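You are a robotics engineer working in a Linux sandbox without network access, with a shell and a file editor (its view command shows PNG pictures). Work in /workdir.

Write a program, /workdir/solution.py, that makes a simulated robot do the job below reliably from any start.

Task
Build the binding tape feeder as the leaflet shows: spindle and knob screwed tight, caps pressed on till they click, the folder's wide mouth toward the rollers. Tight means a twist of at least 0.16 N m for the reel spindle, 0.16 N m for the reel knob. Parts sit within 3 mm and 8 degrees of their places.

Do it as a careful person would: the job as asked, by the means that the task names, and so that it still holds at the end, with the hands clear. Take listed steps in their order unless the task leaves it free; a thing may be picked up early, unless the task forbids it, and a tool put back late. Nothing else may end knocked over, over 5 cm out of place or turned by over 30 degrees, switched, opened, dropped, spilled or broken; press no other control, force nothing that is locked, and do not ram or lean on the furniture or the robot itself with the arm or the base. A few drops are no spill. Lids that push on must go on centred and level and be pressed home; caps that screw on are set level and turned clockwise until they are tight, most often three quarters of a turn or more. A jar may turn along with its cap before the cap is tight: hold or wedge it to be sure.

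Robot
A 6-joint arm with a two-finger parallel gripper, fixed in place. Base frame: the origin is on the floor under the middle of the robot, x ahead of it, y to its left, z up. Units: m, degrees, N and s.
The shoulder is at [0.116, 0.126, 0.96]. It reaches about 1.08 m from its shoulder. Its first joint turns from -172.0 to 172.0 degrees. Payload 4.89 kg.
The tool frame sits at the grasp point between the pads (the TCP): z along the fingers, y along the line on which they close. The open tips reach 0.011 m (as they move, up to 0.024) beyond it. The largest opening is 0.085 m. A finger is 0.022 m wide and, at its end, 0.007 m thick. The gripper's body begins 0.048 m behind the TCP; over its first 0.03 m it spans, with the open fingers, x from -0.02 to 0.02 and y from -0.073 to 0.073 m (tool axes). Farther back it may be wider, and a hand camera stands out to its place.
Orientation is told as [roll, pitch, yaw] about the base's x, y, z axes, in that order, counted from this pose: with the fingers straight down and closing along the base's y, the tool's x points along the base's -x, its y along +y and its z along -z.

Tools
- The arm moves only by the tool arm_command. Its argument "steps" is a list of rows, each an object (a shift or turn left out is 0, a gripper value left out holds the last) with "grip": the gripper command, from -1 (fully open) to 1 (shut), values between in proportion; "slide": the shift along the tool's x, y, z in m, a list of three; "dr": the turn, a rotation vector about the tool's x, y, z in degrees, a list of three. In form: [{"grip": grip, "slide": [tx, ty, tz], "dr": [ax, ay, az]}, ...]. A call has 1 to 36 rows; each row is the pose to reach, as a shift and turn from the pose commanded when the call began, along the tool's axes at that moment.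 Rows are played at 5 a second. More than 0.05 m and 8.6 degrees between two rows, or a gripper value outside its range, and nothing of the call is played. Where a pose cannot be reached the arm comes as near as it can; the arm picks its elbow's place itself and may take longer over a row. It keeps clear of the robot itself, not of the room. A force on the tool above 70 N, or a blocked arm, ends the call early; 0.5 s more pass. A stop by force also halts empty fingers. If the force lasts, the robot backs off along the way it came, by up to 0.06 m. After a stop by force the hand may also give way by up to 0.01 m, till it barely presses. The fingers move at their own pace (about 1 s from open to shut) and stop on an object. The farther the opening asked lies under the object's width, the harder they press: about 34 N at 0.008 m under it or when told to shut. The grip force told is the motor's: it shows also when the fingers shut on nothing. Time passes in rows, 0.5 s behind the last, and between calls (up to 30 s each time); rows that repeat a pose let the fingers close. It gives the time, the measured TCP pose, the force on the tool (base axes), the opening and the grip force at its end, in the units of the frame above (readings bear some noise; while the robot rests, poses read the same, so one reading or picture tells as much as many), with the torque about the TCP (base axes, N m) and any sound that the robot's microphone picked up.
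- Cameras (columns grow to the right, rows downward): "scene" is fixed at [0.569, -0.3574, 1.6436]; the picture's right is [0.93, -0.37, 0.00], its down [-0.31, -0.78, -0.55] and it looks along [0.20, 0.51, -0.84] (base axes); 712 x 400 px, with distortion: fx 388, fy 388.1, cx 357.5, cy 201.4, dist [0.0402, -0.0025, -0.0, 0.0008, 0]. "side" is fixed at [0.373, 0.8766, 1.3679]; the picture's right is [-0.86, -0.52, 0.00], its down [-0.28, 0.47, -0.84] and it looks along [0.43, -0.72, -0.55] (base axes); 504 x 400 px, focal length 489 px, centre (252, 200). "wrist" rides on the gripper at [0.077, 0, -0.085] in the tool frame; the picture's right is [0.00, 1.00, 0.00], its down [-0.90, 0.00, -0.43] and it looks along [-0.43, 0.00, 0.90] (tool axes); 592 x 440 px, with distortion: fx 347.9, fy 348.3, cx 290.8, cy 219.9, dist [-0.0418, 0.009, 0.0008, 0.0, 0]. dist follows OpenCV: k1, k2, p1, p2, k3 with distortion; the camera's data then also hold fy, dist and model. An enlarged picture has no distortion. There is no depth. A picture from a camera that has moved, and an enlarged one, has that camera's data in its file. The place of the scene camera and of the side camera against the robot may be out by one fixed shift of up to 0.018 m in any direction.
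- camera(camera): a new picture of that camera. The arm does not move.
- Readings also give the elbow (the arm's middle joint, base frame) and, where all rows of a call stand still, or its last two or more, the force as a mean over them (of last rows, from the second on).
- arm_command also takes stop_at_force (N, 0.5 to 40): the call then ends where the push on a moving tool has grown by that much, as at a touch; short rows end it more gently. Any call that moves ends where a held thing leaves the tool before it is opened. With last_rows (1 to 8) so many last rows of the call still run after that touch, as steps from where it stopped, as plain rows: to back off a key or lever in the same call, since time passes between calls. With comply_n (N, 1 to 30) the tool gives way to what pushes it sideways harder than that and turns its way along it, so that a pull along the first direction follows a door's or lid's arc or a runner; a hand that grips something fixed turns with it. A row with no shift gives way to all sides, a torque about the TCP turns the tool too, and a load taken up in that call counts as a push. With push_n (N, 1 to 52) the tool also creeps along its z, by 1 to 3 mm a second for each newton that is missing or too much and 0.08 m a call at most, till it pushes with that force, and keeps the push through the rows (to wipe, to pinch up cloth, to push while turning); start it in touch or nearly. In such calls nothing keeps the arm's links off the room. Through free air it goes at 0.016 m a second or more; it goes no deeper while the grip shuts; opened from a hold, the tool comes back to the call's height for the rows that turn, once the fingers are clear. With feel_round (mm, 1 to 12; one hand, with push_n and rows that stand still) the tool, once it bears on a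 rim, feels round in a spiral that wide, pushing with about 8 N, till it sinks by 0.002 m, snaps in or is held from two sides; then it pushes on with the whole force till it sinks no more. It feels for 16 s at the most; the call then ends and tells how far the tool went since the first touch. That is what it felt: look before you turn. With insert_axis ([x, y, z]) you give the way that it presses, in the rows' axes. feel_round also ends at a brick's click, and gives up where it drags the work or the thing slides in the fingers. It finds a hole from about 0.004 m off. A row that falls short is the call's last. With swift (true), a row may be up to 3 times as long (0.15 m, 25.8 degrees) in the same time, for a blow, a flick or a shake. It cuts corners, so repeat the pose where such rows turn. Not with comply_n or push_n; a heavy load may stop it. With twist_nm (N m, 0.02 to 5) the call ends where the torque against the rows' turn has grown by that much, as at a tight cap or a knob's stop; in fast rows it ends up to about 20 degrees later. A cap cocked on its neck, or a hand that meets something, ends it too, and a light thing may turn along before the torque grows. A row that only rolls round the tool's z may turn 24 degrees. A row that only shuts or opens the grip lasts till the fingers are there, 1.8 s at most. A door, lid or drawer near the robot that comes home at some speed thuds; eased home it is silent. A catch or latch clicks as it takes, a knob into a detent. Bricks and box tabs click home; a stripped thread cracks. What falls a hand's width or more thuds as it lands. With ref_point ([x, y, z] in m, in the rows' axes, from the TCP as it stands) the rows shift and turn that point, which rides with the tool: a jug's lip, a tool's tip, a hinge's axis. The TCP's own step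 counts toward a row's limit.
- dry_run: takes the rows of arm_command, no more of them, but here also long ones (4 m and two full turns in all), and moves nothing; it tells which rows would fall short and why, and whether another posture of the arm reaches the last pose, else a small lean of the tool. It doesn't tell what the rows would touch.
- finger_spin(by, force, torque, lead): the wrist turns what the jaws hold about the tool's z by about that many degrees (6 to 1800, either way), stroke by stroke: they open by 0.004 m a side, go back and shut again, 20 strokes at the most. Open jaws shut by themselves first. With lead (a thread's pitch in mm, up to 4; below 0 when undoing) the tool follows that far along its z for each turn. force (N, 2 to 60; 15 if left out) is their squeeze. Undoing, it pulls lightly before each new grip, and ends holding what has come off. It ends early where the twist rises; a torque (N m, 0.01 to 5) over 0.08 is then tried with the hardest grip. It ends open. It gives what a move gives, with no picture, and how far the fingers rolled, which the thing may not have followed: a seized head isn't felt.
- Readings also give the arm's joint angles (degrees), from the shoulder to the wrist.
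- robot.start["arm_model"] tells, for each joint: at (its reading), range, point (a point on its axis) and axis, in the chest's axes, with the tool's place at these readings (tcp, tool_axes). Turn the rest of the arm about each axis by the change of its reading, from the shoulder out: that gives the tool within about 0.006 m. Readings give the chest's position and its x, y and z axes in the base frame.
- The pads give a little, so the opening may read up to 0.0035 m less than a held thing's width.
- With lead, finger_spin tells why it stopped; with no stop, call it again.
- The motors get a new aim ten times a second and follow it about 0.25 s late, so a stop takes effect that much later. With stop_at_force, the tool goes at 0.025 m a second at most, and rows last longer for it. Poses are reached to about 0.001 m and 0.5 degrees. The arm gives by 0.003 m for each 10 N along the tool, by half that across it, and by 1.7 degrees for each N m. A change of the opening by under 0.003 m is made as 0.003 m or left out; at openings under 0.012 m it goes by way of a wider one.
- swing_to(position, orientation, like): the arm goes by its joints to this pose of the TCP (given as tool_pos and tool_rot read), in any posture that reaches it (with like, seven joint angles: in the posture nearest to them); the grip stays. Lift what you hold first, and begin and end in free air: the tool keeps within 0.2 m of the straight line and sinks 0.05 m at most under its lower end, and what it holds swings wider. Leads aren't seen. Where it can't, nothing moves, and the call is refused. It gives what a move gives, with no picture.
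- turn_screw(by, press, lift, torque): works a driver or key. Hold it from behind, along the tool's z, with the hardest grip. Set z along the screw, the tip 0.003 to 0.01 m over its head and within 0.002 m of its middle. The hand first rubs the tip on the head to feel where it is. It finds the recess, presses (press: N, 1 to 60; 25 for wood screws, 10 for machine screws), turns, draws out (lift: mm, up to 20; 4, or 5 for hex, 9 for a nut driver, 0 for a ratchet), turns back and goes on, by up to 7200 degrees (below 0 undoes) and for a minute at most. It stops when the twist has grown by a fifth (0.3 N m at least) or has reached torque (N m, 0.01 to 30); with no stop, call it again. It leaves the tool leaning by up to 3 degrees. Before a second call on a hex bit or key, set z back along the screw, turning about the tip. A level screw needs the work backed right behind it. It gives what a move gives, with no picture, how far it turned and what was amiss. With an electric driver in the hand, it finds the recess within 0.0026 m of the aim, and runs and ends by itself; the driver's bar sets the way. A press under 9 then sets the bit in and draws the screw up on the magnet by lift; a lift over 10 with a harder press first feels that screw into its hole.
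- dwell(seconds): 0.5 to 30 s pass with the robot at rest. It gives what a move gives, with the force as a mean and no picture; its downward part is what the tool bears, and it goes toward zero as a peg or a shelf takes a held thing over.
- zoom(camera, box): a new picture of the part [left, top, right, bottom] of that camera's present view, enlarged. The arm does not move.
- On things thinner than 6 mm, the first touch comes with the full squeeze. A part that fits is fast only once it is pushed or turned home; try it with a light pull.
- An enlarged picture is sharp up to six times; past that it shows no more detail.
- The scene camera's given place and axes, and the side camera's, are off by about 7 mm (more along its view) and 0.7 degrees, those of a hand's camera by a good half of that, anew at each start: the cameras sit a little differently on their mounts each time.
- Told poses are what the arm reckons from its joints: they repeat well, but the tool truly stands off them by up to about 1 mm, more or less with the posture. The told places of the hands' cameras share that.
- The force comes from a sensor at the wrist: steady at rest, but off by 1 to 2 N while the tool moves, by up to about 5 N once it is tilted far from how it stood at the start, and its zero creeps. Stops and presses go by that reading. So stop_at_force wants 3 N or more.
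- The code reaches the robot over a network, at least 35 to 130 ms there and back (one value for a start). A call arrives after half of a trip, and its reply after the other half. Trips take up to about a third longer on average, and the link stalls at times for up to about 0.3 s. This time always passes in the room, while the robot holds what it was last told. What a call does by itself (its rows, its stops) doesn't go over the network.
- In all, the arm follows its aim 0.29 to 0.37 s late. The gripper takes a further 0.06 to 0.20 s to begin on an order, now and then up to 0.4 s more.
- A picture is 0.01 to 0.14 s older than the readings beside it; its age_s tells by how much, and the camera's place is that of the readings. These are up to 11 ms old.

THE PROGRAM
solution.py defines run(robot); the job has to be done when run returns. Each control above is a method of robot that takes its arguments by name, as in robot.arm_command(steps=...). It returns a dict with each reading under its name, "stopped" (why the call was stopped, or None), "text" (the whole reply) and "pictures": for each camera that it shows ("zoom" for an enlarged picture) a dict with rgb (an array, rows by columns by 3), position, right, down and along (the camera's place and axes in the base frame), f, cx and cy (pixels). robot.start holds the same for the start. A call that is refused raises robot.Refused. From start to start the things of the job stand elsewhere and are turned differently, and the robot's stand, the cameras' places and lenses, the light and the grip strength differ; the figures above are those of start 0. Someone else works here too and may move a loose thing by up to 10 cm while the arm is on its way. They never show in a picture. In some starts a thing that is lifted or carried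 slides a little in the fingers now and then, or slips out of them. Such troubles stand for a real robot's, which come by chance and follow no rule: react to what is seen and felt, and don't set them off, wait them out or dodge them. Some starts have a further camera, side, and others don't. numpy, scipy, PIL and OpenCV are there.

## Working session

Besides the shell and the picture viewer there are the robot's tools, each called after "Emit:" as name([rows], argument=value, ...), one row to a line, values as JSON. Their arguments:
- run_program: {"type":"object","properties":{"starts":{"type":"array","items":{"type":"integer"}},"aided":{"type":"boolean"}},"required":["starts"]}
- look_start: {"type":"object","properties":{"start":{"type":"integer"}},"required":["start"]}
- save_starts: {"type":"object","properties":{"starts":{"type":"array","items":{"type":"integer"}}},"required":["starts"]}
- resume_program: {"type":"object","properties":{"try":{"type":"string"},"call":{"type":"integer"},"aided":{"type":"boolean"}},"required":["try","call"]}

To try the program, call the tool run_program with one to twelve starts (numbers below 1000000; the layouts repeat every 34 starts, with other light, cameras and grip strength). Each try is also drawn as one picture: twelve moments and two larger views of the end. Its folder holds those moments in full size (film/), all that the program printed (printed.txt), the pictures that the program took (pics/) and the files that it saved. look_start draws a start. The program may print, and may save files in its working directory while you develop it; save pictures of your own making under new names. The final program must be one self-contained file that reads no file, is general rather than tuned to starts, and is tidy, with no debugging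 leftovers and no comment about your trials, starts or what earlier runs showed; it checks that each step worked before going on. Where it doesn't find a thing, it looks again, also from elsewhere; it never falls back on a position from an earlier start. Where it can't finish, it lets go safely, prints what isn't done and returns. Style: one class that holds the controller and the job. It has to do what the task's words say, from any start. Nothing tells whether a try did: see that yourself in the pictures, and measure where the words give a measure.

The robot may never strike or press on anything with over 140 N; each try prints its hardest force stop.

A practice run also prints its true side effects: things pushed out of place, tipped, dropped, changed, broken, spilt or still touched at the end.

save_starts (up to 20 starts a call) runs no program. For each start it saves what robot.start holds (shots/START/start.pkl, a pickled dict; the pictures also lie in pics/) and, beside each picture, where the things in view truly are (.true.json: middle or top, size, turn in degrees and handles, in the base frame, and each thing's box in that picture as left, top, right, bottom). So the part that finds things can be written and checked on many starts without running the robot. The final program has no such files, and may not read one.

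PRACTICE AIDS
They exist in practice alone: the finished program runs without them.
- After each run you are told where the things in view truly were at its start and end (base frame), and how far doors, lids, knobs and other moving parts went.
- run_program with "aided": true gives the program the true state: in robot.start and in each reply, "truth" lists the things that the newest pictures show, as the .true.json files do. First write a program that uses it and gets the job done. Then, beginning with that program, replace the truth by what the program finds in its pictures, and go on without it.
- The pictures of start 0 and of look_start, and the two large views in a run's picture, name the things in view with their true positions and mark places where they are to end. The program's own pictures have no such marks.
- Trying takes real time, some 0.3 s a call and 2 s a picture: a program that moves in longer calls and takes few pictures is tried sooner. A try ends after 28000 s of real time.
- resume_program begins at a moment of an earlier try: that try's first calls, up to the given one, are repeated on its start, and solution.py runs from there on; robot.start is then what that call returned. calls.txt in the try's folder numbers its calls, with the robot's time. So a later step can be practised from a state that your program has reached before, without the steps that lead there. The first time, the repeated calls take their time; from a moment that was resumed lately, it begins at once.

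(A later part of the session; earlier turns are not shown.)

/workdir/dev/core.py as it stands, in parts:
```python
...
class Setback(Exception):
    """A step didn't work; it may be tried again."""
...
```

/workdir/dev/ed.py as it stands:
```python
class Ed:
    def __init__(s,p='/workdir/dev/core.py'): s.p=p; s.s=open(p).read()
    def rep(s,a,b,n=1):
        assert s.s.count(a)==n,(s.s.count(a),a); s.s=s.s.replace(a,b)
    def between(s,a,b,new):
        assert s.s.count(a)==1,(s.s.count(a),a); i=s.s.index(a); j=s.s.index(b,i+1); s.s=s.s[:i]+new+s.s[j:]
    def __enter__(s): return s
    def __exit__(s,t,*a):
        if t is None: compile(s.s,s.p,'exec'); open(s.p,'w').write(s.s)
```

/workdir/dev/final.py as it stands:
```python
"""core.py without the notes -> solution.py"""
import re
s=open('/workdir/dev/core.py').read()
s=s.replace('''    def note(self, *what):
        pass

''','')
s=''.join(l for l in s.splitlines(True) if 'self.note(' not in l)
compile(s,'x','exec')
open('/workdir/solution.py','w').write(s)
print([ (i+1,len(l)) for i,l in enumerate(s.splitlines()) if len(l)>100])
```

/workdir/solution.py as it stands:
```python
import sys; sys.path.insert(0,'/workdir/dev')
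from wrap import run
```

View /workdir/runs/025_start87/film.png

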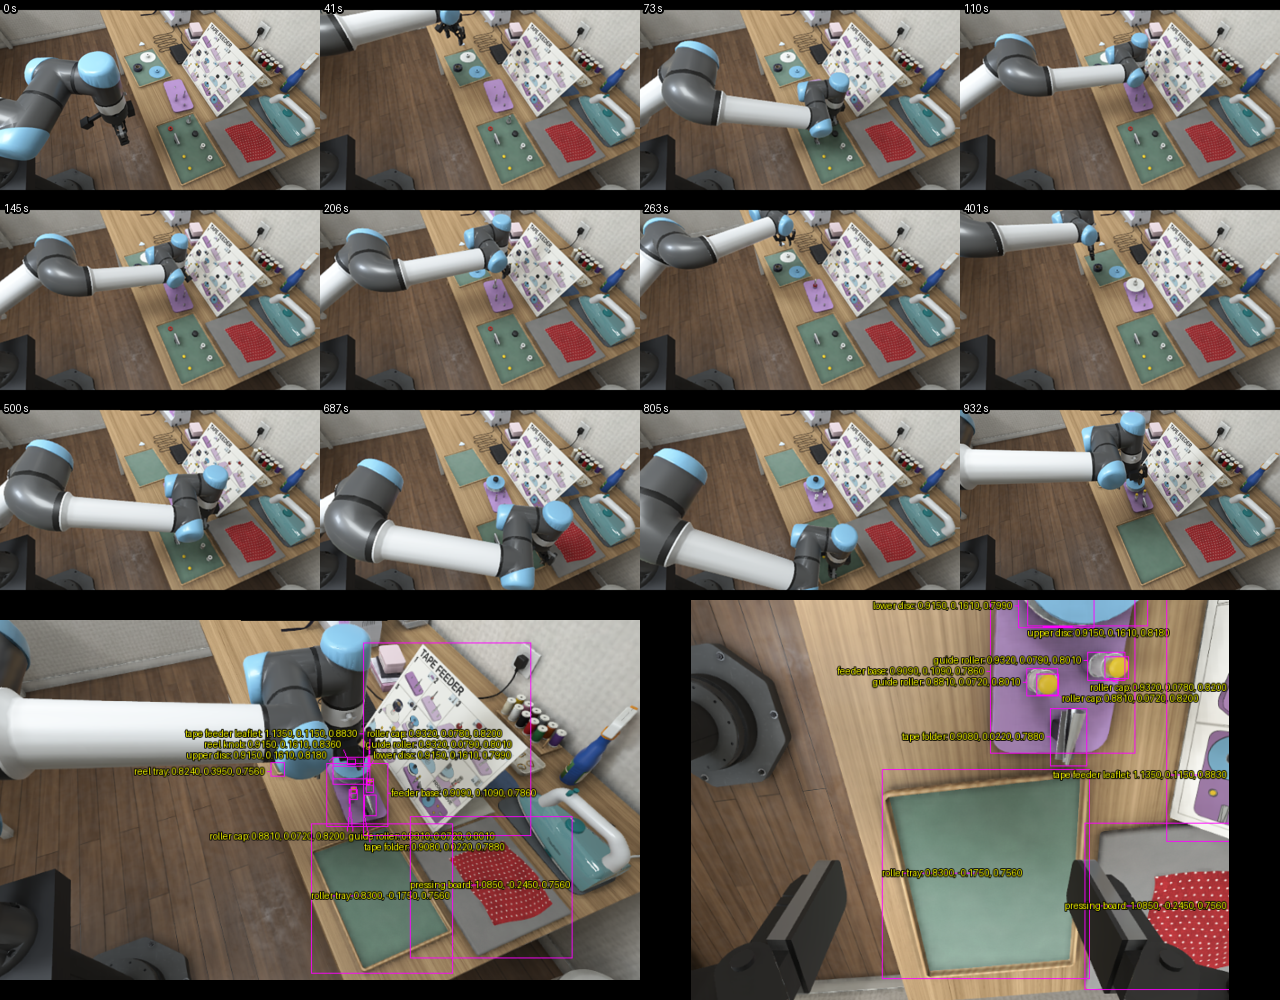

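```bash
cd /workdir/dev; python3 - <<'E'
from ed import Ed
with Ed() as e:
    e.rep('''            raise Setback(f"the {step.part.name} doesn't get tight")
''','''            raise Setback(f"the {step.part.name} doesn't get tight")
        print(f"The {step.part.name} is tight at {firmest:.2f} N m.")
''')
E
python3 final.py; sed -n '/^    # ---- taking and carrying/,$p' ../solution.py; python3 - <<'E'
import ast,re
src=open('/workdir/solution.py').read(); t=ast.parse(src)
names=[n.name for n in ast.walk(t) if isinstance(n,(ast.FunctionDef,ast.ClassDef))]+[x.id for n in t.body if isinstance(n,ast.Assign) for tg in n.targets for x in ast.walk(tg) if isinstance(x,ast.Name)]+[a.asname or a.name for n in t.body if isinstance(n,(ast.Import,ast.ImportFrom)) for a in n.names]
print('unused:',[n for n in names if len(re.findall(r'\b%s\b'%n,src))<2], 'lines',len(src.splitlines()))
E
```

```text
[]
    # ---- taking and carrying

    def measure(self, part, pose, spans):
        """Fits a part to an enlarged picture from here; returns the support and the pose."""
        view = self.view_of_parts(place(pose, part.shape.corners))
        pose = fit([view], part.shape, pose, (2, 2, 0, 0, 0, 0), spans)
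        return view.support(part.shape, pose), pose

    def pick(self, part, pose, grasp):
        """Grips the part with the tool at that pose, and measures how it sits in the hand."""
        if grasp is None:
            raise Setback(f"there is no way to get at the {part.name}")
        self.jaws((part.width + self.jaw_room) * MM)
        above = (place(pose, part.shape.corners)[:, 2].max() + 0.012 - self.lowest(grasp)) * UP
        self.travel(shifted(grasp, above))
        self.settle_aim()
        support, seen = self.measure(part, pose, (3, 1.5, 0.8, 0.5))
        if support < 0.45:
            raise Setback(f"the {part.name} is no longer where it was")
        grasp = shifted(grasp, (seen - pose)[:3, 3])
        self.move(shifted(grasp, above))
        if self.feel_to(grasp, 6, 0.003):
            raise Setback(f"the fingers met something on their way to the {part.name}")
        self.jaws(0)
        if abs(self.gap / MM - part.width + 1) > 4:
            raise Setback(f"the fingers missed the {part.name}")
        self.first_support, seen = self.measure(part, seen, (2, 1, 0.6, 0.4))
        self.held, self.in_hand, self.grasp = part, inverse(self.tool) @ seen, grasp

    def put_back(self):
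        """Sets the held part down on a tray, or else where it was taken."""
        goal = self.plan_set_down()
        goal = self.grasp if goal is None else goal
        self.travel(self.lifted(goal))
        self.feel_to(shifted(goal, -3 * MM * UP), 5, 0.003)
        self.last_seen = self.tool @ self.in_hand
        self.let_go()

    def fetch(self, step):
        """Takes the step's part; one that can't be held as it has to be is first set on a tray."""
        for _ in range(4):
            part, pose = step.part, self.find(step.part)
            if tilt_of(pose) < 0.1:
                grasp = self.plan_grasp(part, pose, centred=step.fixing == "screw")
                if grasp is not None:
                    return self.pick(part, pose, grasp)
            if part is FOLDER and abs(pose[2, 1]) > 0.5:
                part = FOLDER_BY_ITS_ENDS
            self.pick(part, pose, self.plan_rescue(part, pose))
            self.put_back()
        raise Setback(f"the {step.part.name} doesn't stand up")

    def check_hold(self):
        """Makes sure from a picture that the part sits in the fingers as when it was taken."""
        shape, pose = self.held.shape, self.tool @ self.in_hand
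        view = self.view(place(pose, shape.corners))
        del view.blockers[1:]
        close, far = (fit([view], shape, pose, (1, 3, 0, 0, 0, 0), spans, view.eye[:3, :3])
                      for spans in ((1, 0.6, 0.4, 0.4), (4, 3, 2, 1, 0.6, 0.4, 0.4)))
        support, seen = max((view.support(shape, close), close),
                            (view.support(shape, far) - 0.1, far), key=score)
        if np.linalg.norm((seen - pose)[:3, 3]) > 0.6 * MM or support < 0.65 * self.first_support:
            raise Setback(f"the {self.held.name} has slid in the fingers")

    def carry(self, step):
        """Brings the held part just over its post, as the base now stands."""
        for _ in range(4):
            self.travel(self.lifted(self.plan_mount(step)))
            if self.track_base():
                break
        else:
            raise Setback("the base doesn't stay in place")
        self.check_hold()
        goal = self.plan_mount(step)
        self.move(self.lifted(goal))
        if self.feel_to(shifted(goal, (step.top - step.seat + 4) * MM * UP), 6):
            raise Setback(f"the {step.part.name} met something over its post")

    # ---- fitting

    def height_over_seat(self, step):
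        return (self.tool @ self.in_hand - self.seat_of(step))[2, 3]

    def push_down(self, step, beyond, force, pace):
        """Pushes the held part down its post, at most so far beyond its seat, with this force."""
        goal = shifted(self.aim, -(self.height_over_seat(step) + beyond) * UP)
        met = self.feel_to(goal, force, pace)
        return met

    def lower(self, step):
        """Lowers the held part along its post till it bears on its seat, thread or catch."""
        rest = {"screw": 8.5, "press": 3.5, None: 2.5}[step.fixing] * MM
        for force in (5, 7, 10, 12):
            if not self.push_down(step, 5 * MM, force, 0.0015):
                raise Setback(f"the {step.part.name} has missed its post")
            if self.height_over_seat(step) < rest:
                return
        raise Setback(f"the {step.part.name} doesn't go down on its post")

    def screw(self, step):
        """Runs the held part down its thread stroke by stroke, then tightens it."""
        width = step.part.width * MM
        lowest = self.tool[2, 3] - self.height_over_seat(step)
        self.held = None
        for _ in range(15):
            self.jaws(width - 3 * MM)
            self.move(shifted(self.aim, -np.clip(self.aim[2, 3] - lowest, 0, 0.7 * MM) * UP))
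            home = self.roll(wrist_roll(self.aim) + 110, twist_nm=0.1)
            self.jaws(width + 8 * MM)
            self.roll(wrist_roll(self.aim) - (30 if home else 110))
            if home:
                break
        self.tighten(step)

    def tighten(self, step):
        """Turns on in small steps till the twist, read at rest, is well over what counts as tight.

        It doesn't stop on the torque, since the hand turns back a little after such a stop.
        """
        zero, twists, firmest = self.reply["wrist_torque"][2], [0.0], 0.0
        self.jaws(0)
        while firmest < FIRM_TWIST and len(twists) < 40:
            self.follow([self.aim @ pose_at(yaw=2)] * 2)
            twists.append(self.reply["wrist_torque"][2] - zero)
            firmest = np.mean(sorted(twists)[-2:])
        if firmest < LEAST_TWIST:
            raise Setback(f"the {step.part.name} doesn't get tight")
        print(f"The {step.part.name} is tight at {firmest:.2f} N m.")

    def press(self, step):
        """Presses the held cap down till it clicks."""
        for force in (12, 22, 30):
            self.push_down(step, force * 0.6 * MM, force, 0.001)
            if "snap" in self.heard or "click" in self.heard:
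                return
        raise Setback("the cap doesn't click")

    def on_post(self, step):
        """Where the step's part is on its post, seated or not, as seen from here; else None."""
        self.track_base()
        shape = step.part.shape
        guesses = [self.seat_of(step, height) for height in np.arange(step.seat, step.top + 1, 4)]
        view = self.view_of_parts(np.vstack([place(guess, shape.corners) for guess in guesses]))
        poses = [fit([view], shape, guess, (0.2, 0.2, 3, 0, 0, 4), (2, 1, 0.6))
                 for guess in guesses]
        belief, pose = max(((view.belief(step.part, pose), pose) for pose in poses), key=score)
        return pose if belief > 0.5 else None

    def is_seated(self, step, pose):
        return pose is not None and abs(pose - self.seat_of(step))[2, 3] < 2 * MM

    # ---- the job

    def get_bearings(self):
        """Finds the base, the camera's true place on the hand, the trays and the parts."""
        self.base = None
        self.find_base()
        self.calibrate()
        self.survey()

    def free_hand(self):
        """Puts down what the hand holds and leaves it open in free air."""
        if self.held:
            self.put_back()
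        else:
            self.let_go()

    def take_stock(self, step):
        """Looks everything over after a setback; returns the part's pose if it is on its post."""
        self.free_hand()
        self.find_base()
        self.survey()
        self.look_at(self.seat_of(step, step.top)[:3, 3], yaw=30 * (-1) ** self.tries)
        return self.on_post(step)

    def assemble(self, step):
        """Does one step of the leaflet, or what is left of it, and checks it."""
        pose = self.take_stock(step) if self.tries else None
        if step.fixing or not self.is_seated(step, pose):
            if pose is None:
                self.draw_base_in()
                self.fetch(step)
                self.carry(step)
            else:
                self.pick(step.part, pose, self.plan_grasp(step.part, pose, True, 6.5 * MM))
            self.lower(step)
            if step.fixing == "screw":
                self.screw(step)
            elif step.fixing == "press":
                self.press(step)
            self.let_go()
            if not self.is_seated(step, self.on_post(step)):
                raise Setback(f"the {step.part.name} isn't on its seat")
        self.done.append(step)
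        self.built = self.built.joined(step.part.shape, np.r_[step.site, step.seat] * MM)
        self.last_seen, self.heard = None, ""

    def attempt(self, action, *arguments):
        """Tries an action till it works; tells whether it did."""
        for tries in range(MOST_TRIES):
            self.tries = tries
            try:
                action(*arguments)
                return True
            except (Setback, self.robot.Refused) as setback:
                print(f"Setback: {setback}.")
        return False

    def withdraw(self):
        """Leaves the hand empty and clear of the feeder."""
        self.free_hand()
        self.move(shifted(self.aim, (-0.1, 0, 0.1)))

    def build(self):
        """Follows the leaflet as far as it can, and tells what is left."""
        if self.attempt(self.get_bearings):
            for step in STEPS:
                if not self.attempt(self.assemble, step):
                    break
        self.attempt(self.withdraw)
        left = [step.part.name for step in STEPS[len(self.done):]]
        print("Not fitted: " + ", ".join(left) + "." if left else "The feeder is built.")


def run(robot):
    FeederBuilder(robot).build()
unused: ['run'] lines 1357
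```

```bash
cd /workdir; ls; ls dev; cat dev/final.py; wc -l solution.py dev/core.py
```

```text
dev
pics
runs
shots
solution.py
start0
__pycache__
ba.py
brief.sh
core.py
core_015.py
core_018.py
core_021.py
core_025.py
crop.py
dbg.py
drops.py
e1.py
e2.py
ed.py
final.py
geo.py
geo2.py
lg.sh
m.png
m1.png
m2.png
m3.png
mont.py
parts.py
q68.npy
rb.py
reach.py
replay.py
resume.py
sheet.py
sheet0.png
sheet12.png
sheet18.png
sheet6.png
sol_021.py
t.py
t1.py
t2.py
t3.py
t4.py
t5.py
vision_old.py
wrap.py
"""core.py without the notes -> solution.py"""
import re
s=open('/workdir/dev/core.py').read()
s=s.replace('''    def note(self, *what):
        pass

''','')
s=''.join(l for l in s.splitlines(True) if 'self.note(' not in l)
compile(s,'x','exec')
open('/workdir/solution.py','w').write(s)
print([ (i+1,len(l)) for i,l in enumerate(s.splitlines()) if len(l)>100])
  1357 solution.py
  1371 dev/core.py
  2728 total
```

```bash
cd /workdir; sed -n 1,460p solution.py
```

```text
"""Builds the binding tape feeder, guided by the wrist camera and the wrist's force sensor.

The base and the parts are found by fitting their shapes to the edges in the pictures. Each step
of the leaflet fetches a part, lowers it on its post, screws or presses it home if need be, and
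looks whether it sits. After a setback the robot looks everything over and tries that step again.

Poses are 4 x 4 matrices in the robot's base frame, in metres. The tables of shapes are in mm.
"""

from collections import namedtuple
from copy import copy
from functools import lru_cache
from itertools import compress, product
from operator import itemgetter

import cv2
import numpy as np
from scipy.spatial import ConvexHull
from scipy.spatial.transform import Rotation

MM = 0.001
DEGREE = np.pi / 180
UP = np.array([0.0, 0.0, 1.0])
score = itemgetter(0)


# ---------------------------------------------------------------------------------- geometry

def pose_at(position=(0, 0, 0), roll=0.0, pitch=0.0, yaw=0.0):
    pose = np.eye(4)
    pose[:3, :3] = Rotation.from_euler("xyz", [roll, pitch, yaw], degrees=True).as_matrix()
    pose[:3, 3] = position
    return pose


def shifted(pose, shift, turn=(0, 0, 0), pivot=(0, 0, 0)):
    """The pose turned by a rotation vector about a pivot, then shifted; all in outer axes."""
    motion = pose_at(np.add(pivot, shift))
    motion[:3, :3] = Rotation.from_rotvec(turn).as_matrix()
    return motion @ pose_at(np.negative(pivot)) @ pose


def place(pose, points):
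    """The points, given in the pose's own frame, in outer axes."""
    return np.asarray(points) @ pose[:3, :3].T + pose[:3, 3]


def inverse(pose):
    return np.linalg.inv(pose)


def apart(first, second):
    """The level distance between two poses."""
    return np.linalg.norm(first[:2, 3] - second[:2, 3])


def yaw_of(pose):
    return np.degrees(np.arctan2(pose[1, 0], pose[0, 0]))


def tilt_of(pose):
    return np.degrees(np.arccos(np.clip(pose[2, 2], -1, 1)))


def is_tilted(pose):
    """Whether the pose is neither upright nor straight upside down."""
    return 0.1 < tilt_of(pose) < 179.9


def ring(radius, z, at=(0, 0), sides=32, phase=0.0):
    """Points round a level circle."""
    angles = (np.arange(sides) + phase) * 2 * np.pi / sides
    return np.c_[at[0] + radius * np.cos(angles), at[1] + radius * np.sin(angles), [z] * sides]


def turned(*profile, at=(0, 0)):
    """The corners of a round convex solid, from the (radius, height) pairs of its profile."""
    sides = 64 if profile[0][0] > 20 else 32
    return np.vstack([ring(radius, z, at, sides) for radius, z in profile])


def rim(xs, ys, z, rounding):
    """A level rectangle with rounded corners, as a closed line."""
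    arcs = np.split(ring(rounding, z, sides=36, phase=0.5), 4)
    centres = [(xs[1], ys[1]), (xs[0], ys[1]), (xs[0], ys[0]), (xs[1], ys[0])]
    return np.vstack([arc + (x - rounding * np.sign(arc[:, 0].mean()),
                             y - rounding * np.sign(arc[:, 1].mean()), 0)
                      for arc, (x, y) in zip(arcs, centres)])


def block(xs, ys, zs, rounding=0.0):
    """The corners of a box, its upright edges rounded if asked."""
    return np.vstack([rim(xs, ys, z, rounding) for z in zs])


def slab_rim(inset, z):
    """The outline of the base's slab at a height."""
    return rim((inset - 110, 110 - inset), (inset - 57.5, 57.5 - inset), z, 20 - inset)


def slot(x, radius, top):
    """A cross-section of the folder's funnel: upright, with round ends, standing on its plate."""
    across, up, _ = ring(radius, 0, sides=16).T
    return np.vstack([np.c_[[x] * 16, across, up + z] for z in (24 + radius, top - radius)])


class Shape:
    """A thing as convex solids, with points along the edges that a camera can see on it.

    Marks are closed level lines on the foot or on an upward face, such as the rim of a hole.
    """

    def __init__(self, solids, marks=(), spacing=2.0):
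        self.corners = np.unique(np.vstack(solids).round(6), axis=0) * MM
        self.solids, edges = [], []
        for corners in solids:
            hull = ConvexHull(np.unique(np.round(corners, 6), axis=0) * MM)
            middle = hull.points.mean(0)
            self.solids.append((np.unique(hull.equations.round(7), axis=0), middle,
                                np.linalg.norm(hull.points - middle, axis=1).max()))
            for face, neighbours in enumerate(hull.neighbors):
                for corner, other in enumerate(neighbours):
                    planes = hull.equations[[face, other]]
                    bend = planes[0, :3] @ planes[1, :3]
                    if face < other and bend < 0.9999:
                        ends = hull.points[np.delete(hull.simplices[face], corner)]
                        edges.append((*ends, planes, bend < 0.5))
        for line in marks:
            planes = np.array([[0, 0, 1 if line[0, 2] else -1, -line[0, 2] * MM]] * 2)
            edges += [(a * MM, b * MM, planes, True) for a, b in zip(line, np.roll(line, 1, 0))]
        samples = []
        for start, end, planes, sharp in edges:
            length = np.linalg.norm(end - start)
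            count = int(np.ceil(length / (spacing * MM)))
            samples += [(start + (end - start) * (k + 0.5) / count, (end - start) / length,
                         planes, sharp, length / count) for k in range(count)]
        self.points, self.tangents, self.planes, self.sharp, self.lengths = map(
            np.array, zip(*samples))
        self.radius = np.hypot(*self.points[:, :2].T).max()
        self.height = self.points[:, 2].max()
        self.middle = np.average(self.points, 0, self.lengths) * UP
        widest = self.points[np.hypot(*self.points[:, :2].T) > 0.9 * self.radius, 2]
        self.waist = (widest.min() + widest.max()) / 2 * UP

    def joined(self, other, offset):
        """This shape with another one added at an offset."""
        def moved(planes):
            return planes - (planes[..., :3] @ offset)[..., None] * [0, 0, 0, 1]

        both = copy(self)
        both.solids = self.solids + [(moved(planes), middle + offset, size)
                                     for planes, middle, size in other.solids]
        both.points = np.vstack([self.points, other.points + offset])
        both.planes = np.vstack([self.planes, moved(other.planes)])
        for name in ("tangents", "sharp", "lengths"):
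            setattr(both, name, np.concatenate([getattr(self, name), getattr(other, name)]))
        return both

    def hides(self, points, eye, margin):
        """Which points (own frame) lie behind the solids, grown by the margin, for this eye."""
        hidden = np.zeros(len(points), bool)
        rays = (eye - points) / np.linalg.norm(eye - points, axis=1)[:, None]
        for planes, middle, size in self.solids:
            if (planes[:, :3] @ eye + planes[:, 3]).max() < 0.01:
                continue    # the camera's own housing
            miss = np.linalg.norm(np.cross(rays, middle - eye), axis=1)
            near = ~hidden & (miss < size + 2 * abs(margin))
            rate = (eye - points[near]) @ planes[:, :3].T + 1e-12
            crossing = (margin - points[near] @ planes[:, :3].T - planes[:, 3]) / rate
            enter = np.where(rate < 0, crossing, 0).max(1, initial=0)
            hidden[near] = enter < np.where(rate > 0, crossing, 1).min(1, initial=1)
        return hidden

    def distance(self, points):
        """About how far the nearest of the points (own frame) is from the solids."""
        return min((points @ planes[:, :3].T + planes[:, 3]).max(1).min(initial=1.0)
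                   for planes, _, _ in self.solids)

    def tops(self, points):
        """How high the solids stand at each point of the ground plan (own frame)."""
        heights = np.zeros(len(points))
        for planes, middle, size in self.solids:
            near = np.linalg.norm((points - middle)[:, :2], axis=1) < size
            roofs = planes[planes[:, 2] > -0.01]
            limits = -(points[near, :2] @ roofs[:, :2].T + roofs[:, 3]) / roofs[:, 2].clip(1e-6)
            heights[near] = np.maximum(heights[near], limits.min(1))
        return heights

    def edges_seen(self, eye):
        """The indices of the edge points that show from this eye (own frame)."""
        facing = self.planes[:, :, :3] @ eye + self.planes[:, :, 3] > 0
        index = np.flatnonzero((facing[:, 0] != facing[:, 1]) | (self.sharp & facing.any(1)))
        return index[~self.hides(self.points[index], eye, -0.1 * MM)]


# ------------------------------------------------------------------------------------ things

# Colours as log(red / green), log(blue / green), log(brightness), each with its spread.
PURPLE = (0.24, 0.29, 5.1), (0.11, 0.11, 0.8)
GREEN = (-0.17, -0.14, 4.6), (0.08, 0.08, 0.8)
STEEL = (0.02, -0.04, 4.9), (0.07, 0.08, 0.7)
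DARK_STEEL = (0.02, -0.04, 4.4), (0.08, 0.10, 0.9)
BLACK = (0.01, -0.02, 3.7), (0.10, 0.10, 0.5)
WHITE = (0.01, -0.01, 5.4), (0.06, 0.07, 0.5)
BLUE = (-0.31, 0.15, 5.0), (0.12, 0.10, 0.7)
NAVY = (0.0, 0.17, 3.9), (0.10, 0.11, 0.6)
RED = (1.0, -0.07, 4.4), (0.30, 0.15, 0.8)
YELLOW = (0.19, -1.15, 4.6), (0.12, 0.35, 0.8)

STUD, PIN_A, PIN_B, PEG = (-52, 0), (40, -24), (28, 26), (85, 8)
BASE_LENGTH, BASE_TOP = 220 * MM, 14 * MM
MAT, TRAY_RIM = 5 * MM, 8 * MM     # a tray's mat over the table, its rim over the mat
BASE = Shape(
    [np.vstack([slab_rim(inset, z) for inset, z in
                ((1.5, 2), (0.4, 2.5), (0, 3.5), (0, 12.5), (0.4, 13.55), (1.5, 14))]),
     block((81.2, 88.8), (4.2, 11.8), (14, 33.9)), turned((3, 14), (3, 24.6), (2, 25.6), at=STUD)]
    + [turned((6, 14), (6, 38), at=pin) for pin in (PIN_A, PIN_B)]
    + [turned((3, 38), (3, 69.5), (1.9, 71.5), at=pin) for pin in (PIN_A, PIN_B)],
    marks=[slab_rim(0.4, 13.55), ring(2, 25.6, STUD),
           ring(1.9, 71.5, PIN_A), ring(1.9, 71.5, PIN_B)],
    spacing=4)

# A part's width between the jaws, and the heights above its foot between which they may hold it.
Part = namedtuple("Part", "name colour width low high shape")
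SPINDLE = Part("spindle", STEEL, 26, 6, 15, Shape(
    [turned((12.8, 0), (13, 15)), turned((5, 15), (5, 62.7), (4.2, 63.5)),
     turned((3, 63.5), (3, 73), (2, 74))], [ring(3.3, 0)]))
BUSH = Part("bush", RED, 24, 1.5, 8, Shape(
    [turned((12, 0), (12, 7.4), (11.4, 8))], [ring(5.4, 8), ring(12, 7.4)]))
LOWER_DISC = Part("lower disc", WHITE, 24, 5, 20, Shape(
    [turned((52, 0.3), (52, 2.3)), turned((12, 2.3), (12, 20), (9, 23))],
    [ring(5.3, 23), ring(5.3, 0)]))
ROLL = Part("tape roll", NAVY, 58, 4, 20, Shape(
    [turned((28.9, 0), (28.9, 20))], [ring(12.6, 20), ring(14.2, 20)]))
UPPER_DISC = Part("upper disc", BLUE, 24, 4, 14.5, Shape(
    [turned((52, 0.3), (52, 2.3)), turned((12, 2.3), (12, 14.3), (11.3, 15))],
    [ring(5.3, 15), ring(11.8, 14.5), ring(5.3, 0)]))
KNOB = Part("knob", BLACK, 30, 3, 15, Shape(
    [turned((14.1, 0), (14.9, 0.9), (14.3, 13), (12.7, 16), (9, 17))], [ring(3.3, 0)]))
ROLLER = Part("roller", STEEL, 18, 8, 26, Shape(
    [turned((9.4, 0.2), (9.5, 1.6)), turned((8, 1.6), (8, 24.5)), turned((9.4, 24.5), (9.4, 25.8))],
    [ring(3.3, 26), ring(3.3, 0)]))
CAP = Part("cap", YELLOW, 14, 2, 9, Shape(
    [turned((7, 0), (7, 9), (5, 10.1), (2, 10.9))], [ring(3.1, 0), ring(4.1, 0)]))
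FOLDER = Part("folder", DARK_STEEL, 16.8, 5, 22, Shape(
    [block((-8.4, 8.4), (-8.4, 8.4), (0, 22), 2), block((-19.9, 23.9), (-8.3, 8.3), (22.1, 23.9)),
     np.vstack([slot(-22, 5.2, 49), slot(-7, 5, 43), slot(16, 2.2, 33.5)]),
     np.vstack([slot(4, 3.1, 36.3), slot(26, 2.2, 34)])]))
PARTS = SPINDLE, BUSH, LOWER_DISC, ROLL, UPPER_DISC, KNOB, ROLLER, CAP, FOLDER
REVERSIBLE = BUSH, ROLL, ROLLER
FOLDER_BY_ITS_ENDS = FOLDER._replace(width=48, low=24, high=34)
# What the base may be drawn by.
HANDLES = {PIN_B: Part("post", PURPLE, 12, 19, 38, None),
           STUD: Part("stud", STEEL, 6, 16, 25, None)}

# The leaflet's steps: where on the base, the heights of that post's top and of the part's seat.
Step = namedtuple("Step", "part site top seat fixing")
STEPS = [
    Step(SPINDLE, STUD, 25.6, 14, "screw"),
    Step(BUSH, STUD, 88, 29, None),
    Step(LOWER_DISC, STUD, 88, 37, None),
    Step(ROLL, STUD, 88, 39.4, None),
    Step(UPPER_DISC, STUD, 88, 60, None),
    Step(KNOB, STUD, 88, 77.5, "screw"),
    Step(ROLLER, PIN_A, 71.5, 38, None),
    Step(ROLLER, PIN_B, 71.5, 38, None),
    Step(CAP, PIN_A, 71.5, 65.4, "press"),
    Step(CAP, PIN_B, 71.5, 65.4, "press"),
    Step(FOLDER, PEG, 34, 14, None),
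]


@lru_cache(maxsize=None)
def resting_poses(part, fallen):
    """The poses in which a part may stand, or lie if it has fallen, over the origin."""
    tilts = [(0, 0)]
    if fallen and part is FOLDER:
        tilts = [(roll, 0) for roll in (-90, -25, 25, 90)]
        tilts += [(0, pitch) for pitch in (-90, -60, -25, 25, 60, 90)]
    elif fallen:
        tilts = [(0, pitch) for pitch in (15, 30, 50, 70, 90, 100, 115, 180)
                 if pitch <= 90 or part not in REVERSIBLE]
    poses = []
    for roll, pitch in tilts:
        for yaw in range(0, 360, 12) if pitch % 180 or part is FOLDER else [0]:
            pose = pose_at(roll=roll, pitch=pitch, yaw=yaw)
            x, y, _ = place(pose, part.shape.middle)
            poses.append(shifted(pose, (-x, -y, -place(pose, part.shape.corners)[:, 2].min())))
    return poses


# ------------------------------------------------------------------------------------ vision

def camera_pose(picture):
    axes = np.array([picture["right"], picture["down"], picture["along"]], float).T
    pose = pose_at(picture["position"])
    pose[:3, :3] = Rotation.from_matrix(axes).as_matrix()
    return pose


def likeness(tones, colour):
    """For each pixel's tone, from 0 to 1, how well it matches the colour."""
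    mean, spread = colour
    return np.float32(np.exp(-0.5 * (((tones - mean) / spread) ** 2).sum(-1)))


class View:
    """A picture with the true pose of its camera and the things that may block its sight."""

    BINS = 12

    def __init__(self, picture, eye, cast, blockers):
        rgb = np.asarray(picture["rgb"], np.float32)
        self.size = np.array(rgb.shape[1::-1])
        self.focal = np.array([picture["f"], picture.get("fy", picture["f"])])
        self.centre = np.array([picture["cx"], picture["cy"]])
        self.distortion = picture.get("dist")
        self.eye = eye
        self.blockers = list(blockers)
        red, green, blue = cv2.split(np.log(cv2.GaussianBlur(rgb, (0, 0), 1.0) + 8))
        self.tone = np.dstack([red - green, blue - green, (red + green + blue) / 3]) - cast
        soft = cv2.GaussianBlur(np.sqrt(rgb), (0, 0), 1.0)
        self.slopes = [cv2.Sobel(soft, -1, *order, scale=1 / 8) for order in ((1, 0), (0, 1))]
        self.grain = max(0.03, np.percentile(np.linalg.norm(self.slopes[0], axis=2), 60))
        self.responses = None

    def project(self, points):
        """The pixels at which the points appear."""
        local = (np.asarray(points) - self.eye[:3, 3]) @ self.eye[:3, :3]
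        flat = local[..., :2] / np.maximum(local[..., 2:], MM)
        if self.distortion is not None:
            k1, k2, p1, p2, k3 = self.distortion
            square = (flat ** 2).sum(-1, keepdims=True)
            near = np.minimum(square, 1.5)
            skew = np.array([p2, p1])
            radial = 1 + near * (k1 + near * (k2 + near * k3))
            flat = flat * (radial + 2 * (flat @ skew)[..., None]) + near * skew
        return flat * self.focal + self.centre

    def pixel_size(self, point):
        """The width of a pixel at the point's distance."""
        return (point - self.eye[:3, 3]) @ self.eye[:3, 2] / self.focal[0]

    def frames(self, pixels):
        """Which pixels lie inside the picture."""
        return ((pixels > 3) & (pixels < self.size - 4)).all(-1)

    def shows(self, points):
        """Which points are in the picture and behind no blocker."""
        shown = self.frames(self.project(points))
        for shape, pose in self.blockers:
            back = inverse(pose)
            shown[shown] = ~shape.hides(place(back, points[shown]), place(back, self.eye[:3, 3]),
                                        0.8 * MM)
        return shown

    def lookup(self, image, pixels, *channel):
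        column, row = np.moveaxis(np.clip(pixels + 0.5, 0, self.size - 1).astype(int), -1, 0)
        return image[(row, column, *channel)]

    def outline(self, shape, pose):
        """The shape's visible edge points, their normals in the picture and their weights."""
        index = shape.edges_seen(place(inverse(pose), self.eye[:3, 3]))
        points = place(pose, shape.points[index])
        along = (self.project(points + 0.1 * MM * shape.tangents[index] @ pose[:3, :3].T)
                 - self.project(points))
        length = np.linalg.norm(along, axis=1) + 1e-9
        return points, along[:, ::-1] * [1, -1] / length[:, None], length * shape.lengths[index]

    def edges_near(self, pixels, normals, span):
        """The offset along each normal to the clearest edge within the span, and its clarity."""
        steps = np.arange(-np.ceil(span) - 0.5, np.ceil(span) + 0.6, 0.5)
        probes = np.float32(pixels[:, None] + steps[:, None] * normals[:, None])
        gx, gy = (cv2.remap(slope, probes, None, cv2.INTER_CUBIC) for slope in self.slopes)
        nx, ny = normals.T[:, :, None, None]
        across = np.linalg.norm(gx * nx + gy * ny, axis=2)
        along = np.linalg.norm(gx * ny - gy * nx, axis=2)
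        left, mid, right = across[:, :-2], across[:, 1:-1], across[:, 2:]
        peaks = (mid >= left) & (mid > right) & (mid > 1.5 * along[:, 1:-1])
        best = (peaks * mid * np.exp(-0.5 * (steps[1:-1] / span) ** 2)).argmax(1)
        pick = np.arange(len(best)), best
        bend = np.minimum(left[pick] - 2 * mid[pick] + right[pick], -1e-9)
        offsets = steps[1:-1][best] + 0.25 * np.clip((left[pick] - right[pick]) / bend, -1, 1)
        return offsets, peaks[pick] * np.clip((mid[pick] / self.grain - 1.5) / 3, 0, 1)

    def edge_maps(self):
        """For each direction, how clear an edge of that direction runs next to each pixel."""
        if self.responses is None:
            gx, gy = self.slopes
            maps = []
            for angle in np.arange(self.BINS) * np.pi / self.BINS:
                nx, ny = np.float32([np.cos(angle), np.sin(angle)])
                across = np.linalg.norm(gx * nx + gy * ny, axis=2)
                along = np.linalg.norm(gx * ny - gy * nx, axis=2)
                clarity = np.maximum(across - 1.5 * along - self.grain, 0)
                maps.append(cv2.dilate(clarity / (clarity + 3 * self.grain), np.ones((3, 3))))
            self.responses = np.dstack(maps)
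        return self.responses

    def rate(self, shape, pose, shifts):
        """How well the shape's edges match the picture at each shift of the pose."""
        points, normals, weights = self.outline(shape, pose)
        chosen = np.searchsorted(np.cumsum(weights), np.linspace(0.01, 0.99, 64) * weights.sum())
        bins = np.round(np.arctan2(*normals[chosen].T[::-1]) * self.BINS / np.pi).astype(int)
        pixels = self.project(points[chosen] + shifts[:, None])
        clarity = self.lookup(self.edge_maps(), pixels, bins % self.BINS)
        return (clarity * self.frames(pixels)).mean(1)

    def support(self, shape, pose):
        """The share of the shape's edges in sight that the picture bears out."""
        points, normals, weights = self.outline(shape, pose)
        shown = self.shows(points)
        if weights[shown].sum() < 0.2 * weights.sum():
            return 0.0
        slack = max(1.0, 0.5 * MM / self.pixel_size(pose[:3, 3]))
        offsets, clarity = self.edges_near(self.project(points[shown]), normals[shown], slack)
        return np.average(clarity * (abs(offsets) <= slack), weights=weights[shown])

    def edge_length(self, shape, pose):
        """How much edge the shape has in sight, in metres across the line of sight."""
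        points, _, weights = self.outline(shape, pose)
        return weights[self.shows(points)].sum() * self.pixel_size(pose[:3, 3]) / (0.1 * MM)

    def belief(self, part, pose):
        """From 0 to 1, how well the edges in sight and the colour speak for the part there."""
        points, _, weights = self.outline(part.shape, pose)
        shown = self.shows(points)
        if shown.sum() < 8:
            return 0.0
        mask = np.zeros(self.size[::-1], np.uint8)
        cv2.fillConvexPoly(mask, cv2.convexHull(np.int32(self.project(points[shown]))), 1)
        tint = likeness(self.tone[mask > 0], part.colour).mean()
        in_sight = np.average(shown, weights=weights)
        return self.support(part.shape, pose) * min(1, tint / 0.22) * min(1, in_sight / 0.7)

    def patches(self, colour, z, least_area, bridge=0.01):
        """Level rectangles (pose, sides) round the patches of a colour, the largest first."""
        cell = 2.5 * MM
        xs, ys = (np.arange(-0.6, 0.6, cell) + middle for middle in self.eye[:2, 3])
        pixels = self.project(np.dstack([*np.meshgrid(xs, ys), np.full((len(ys), len(xs)), z)]))
        tint = self.lookup(likeness(self.tone, colour), pixels) * self.frames(pixels)
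        mask = cv2.morphologyEx(np.uint8(tint > 0.2), cv2.MORPH_OPEN, np.ones((2, 2)))
        _, labels = cv2.connectedComponents(cv2.dilate(mask, np.ones([int(bridge / cell) | 1] * 2)))
        areas = np.bincount(labels[mask > 0], minlength=1) * cell ** 2
        found = []
        for label in np.argsort(-areas)[:np.count_nonzero(areas > least_area)]:
            rows, columns = np.nonzero((labels == label) & (mask > 0))
            (x, y), sides, yaw = cv2.minAreaRect(np.float32(np.c_[xs[columns], ys[rows]]) / MM)
            pose = pose_at((x * MM, y * MM, z), yaw=yaw + 90 * (sides[0] < sides[1]))
            found.append((pose, np.sort(sides)[::-1] * MM))
        return found

    def search(self, part, rests, grid, count):
        """The likeliest poses of a part, from its resting poses on the spots of the grid."""
        shape = part.shape
        width = int(1.5 * shape.radius / self.pixel_size(grid.mean(0))) | 1
        share = cv2.blur(likeness(self.tone, part.colour), (width, width))
        tiles = np.floor(grid / (0.1, 0.1, 0.02)) @ [1, 100, 10000]
        candidates = []
        for rest in rests:
```

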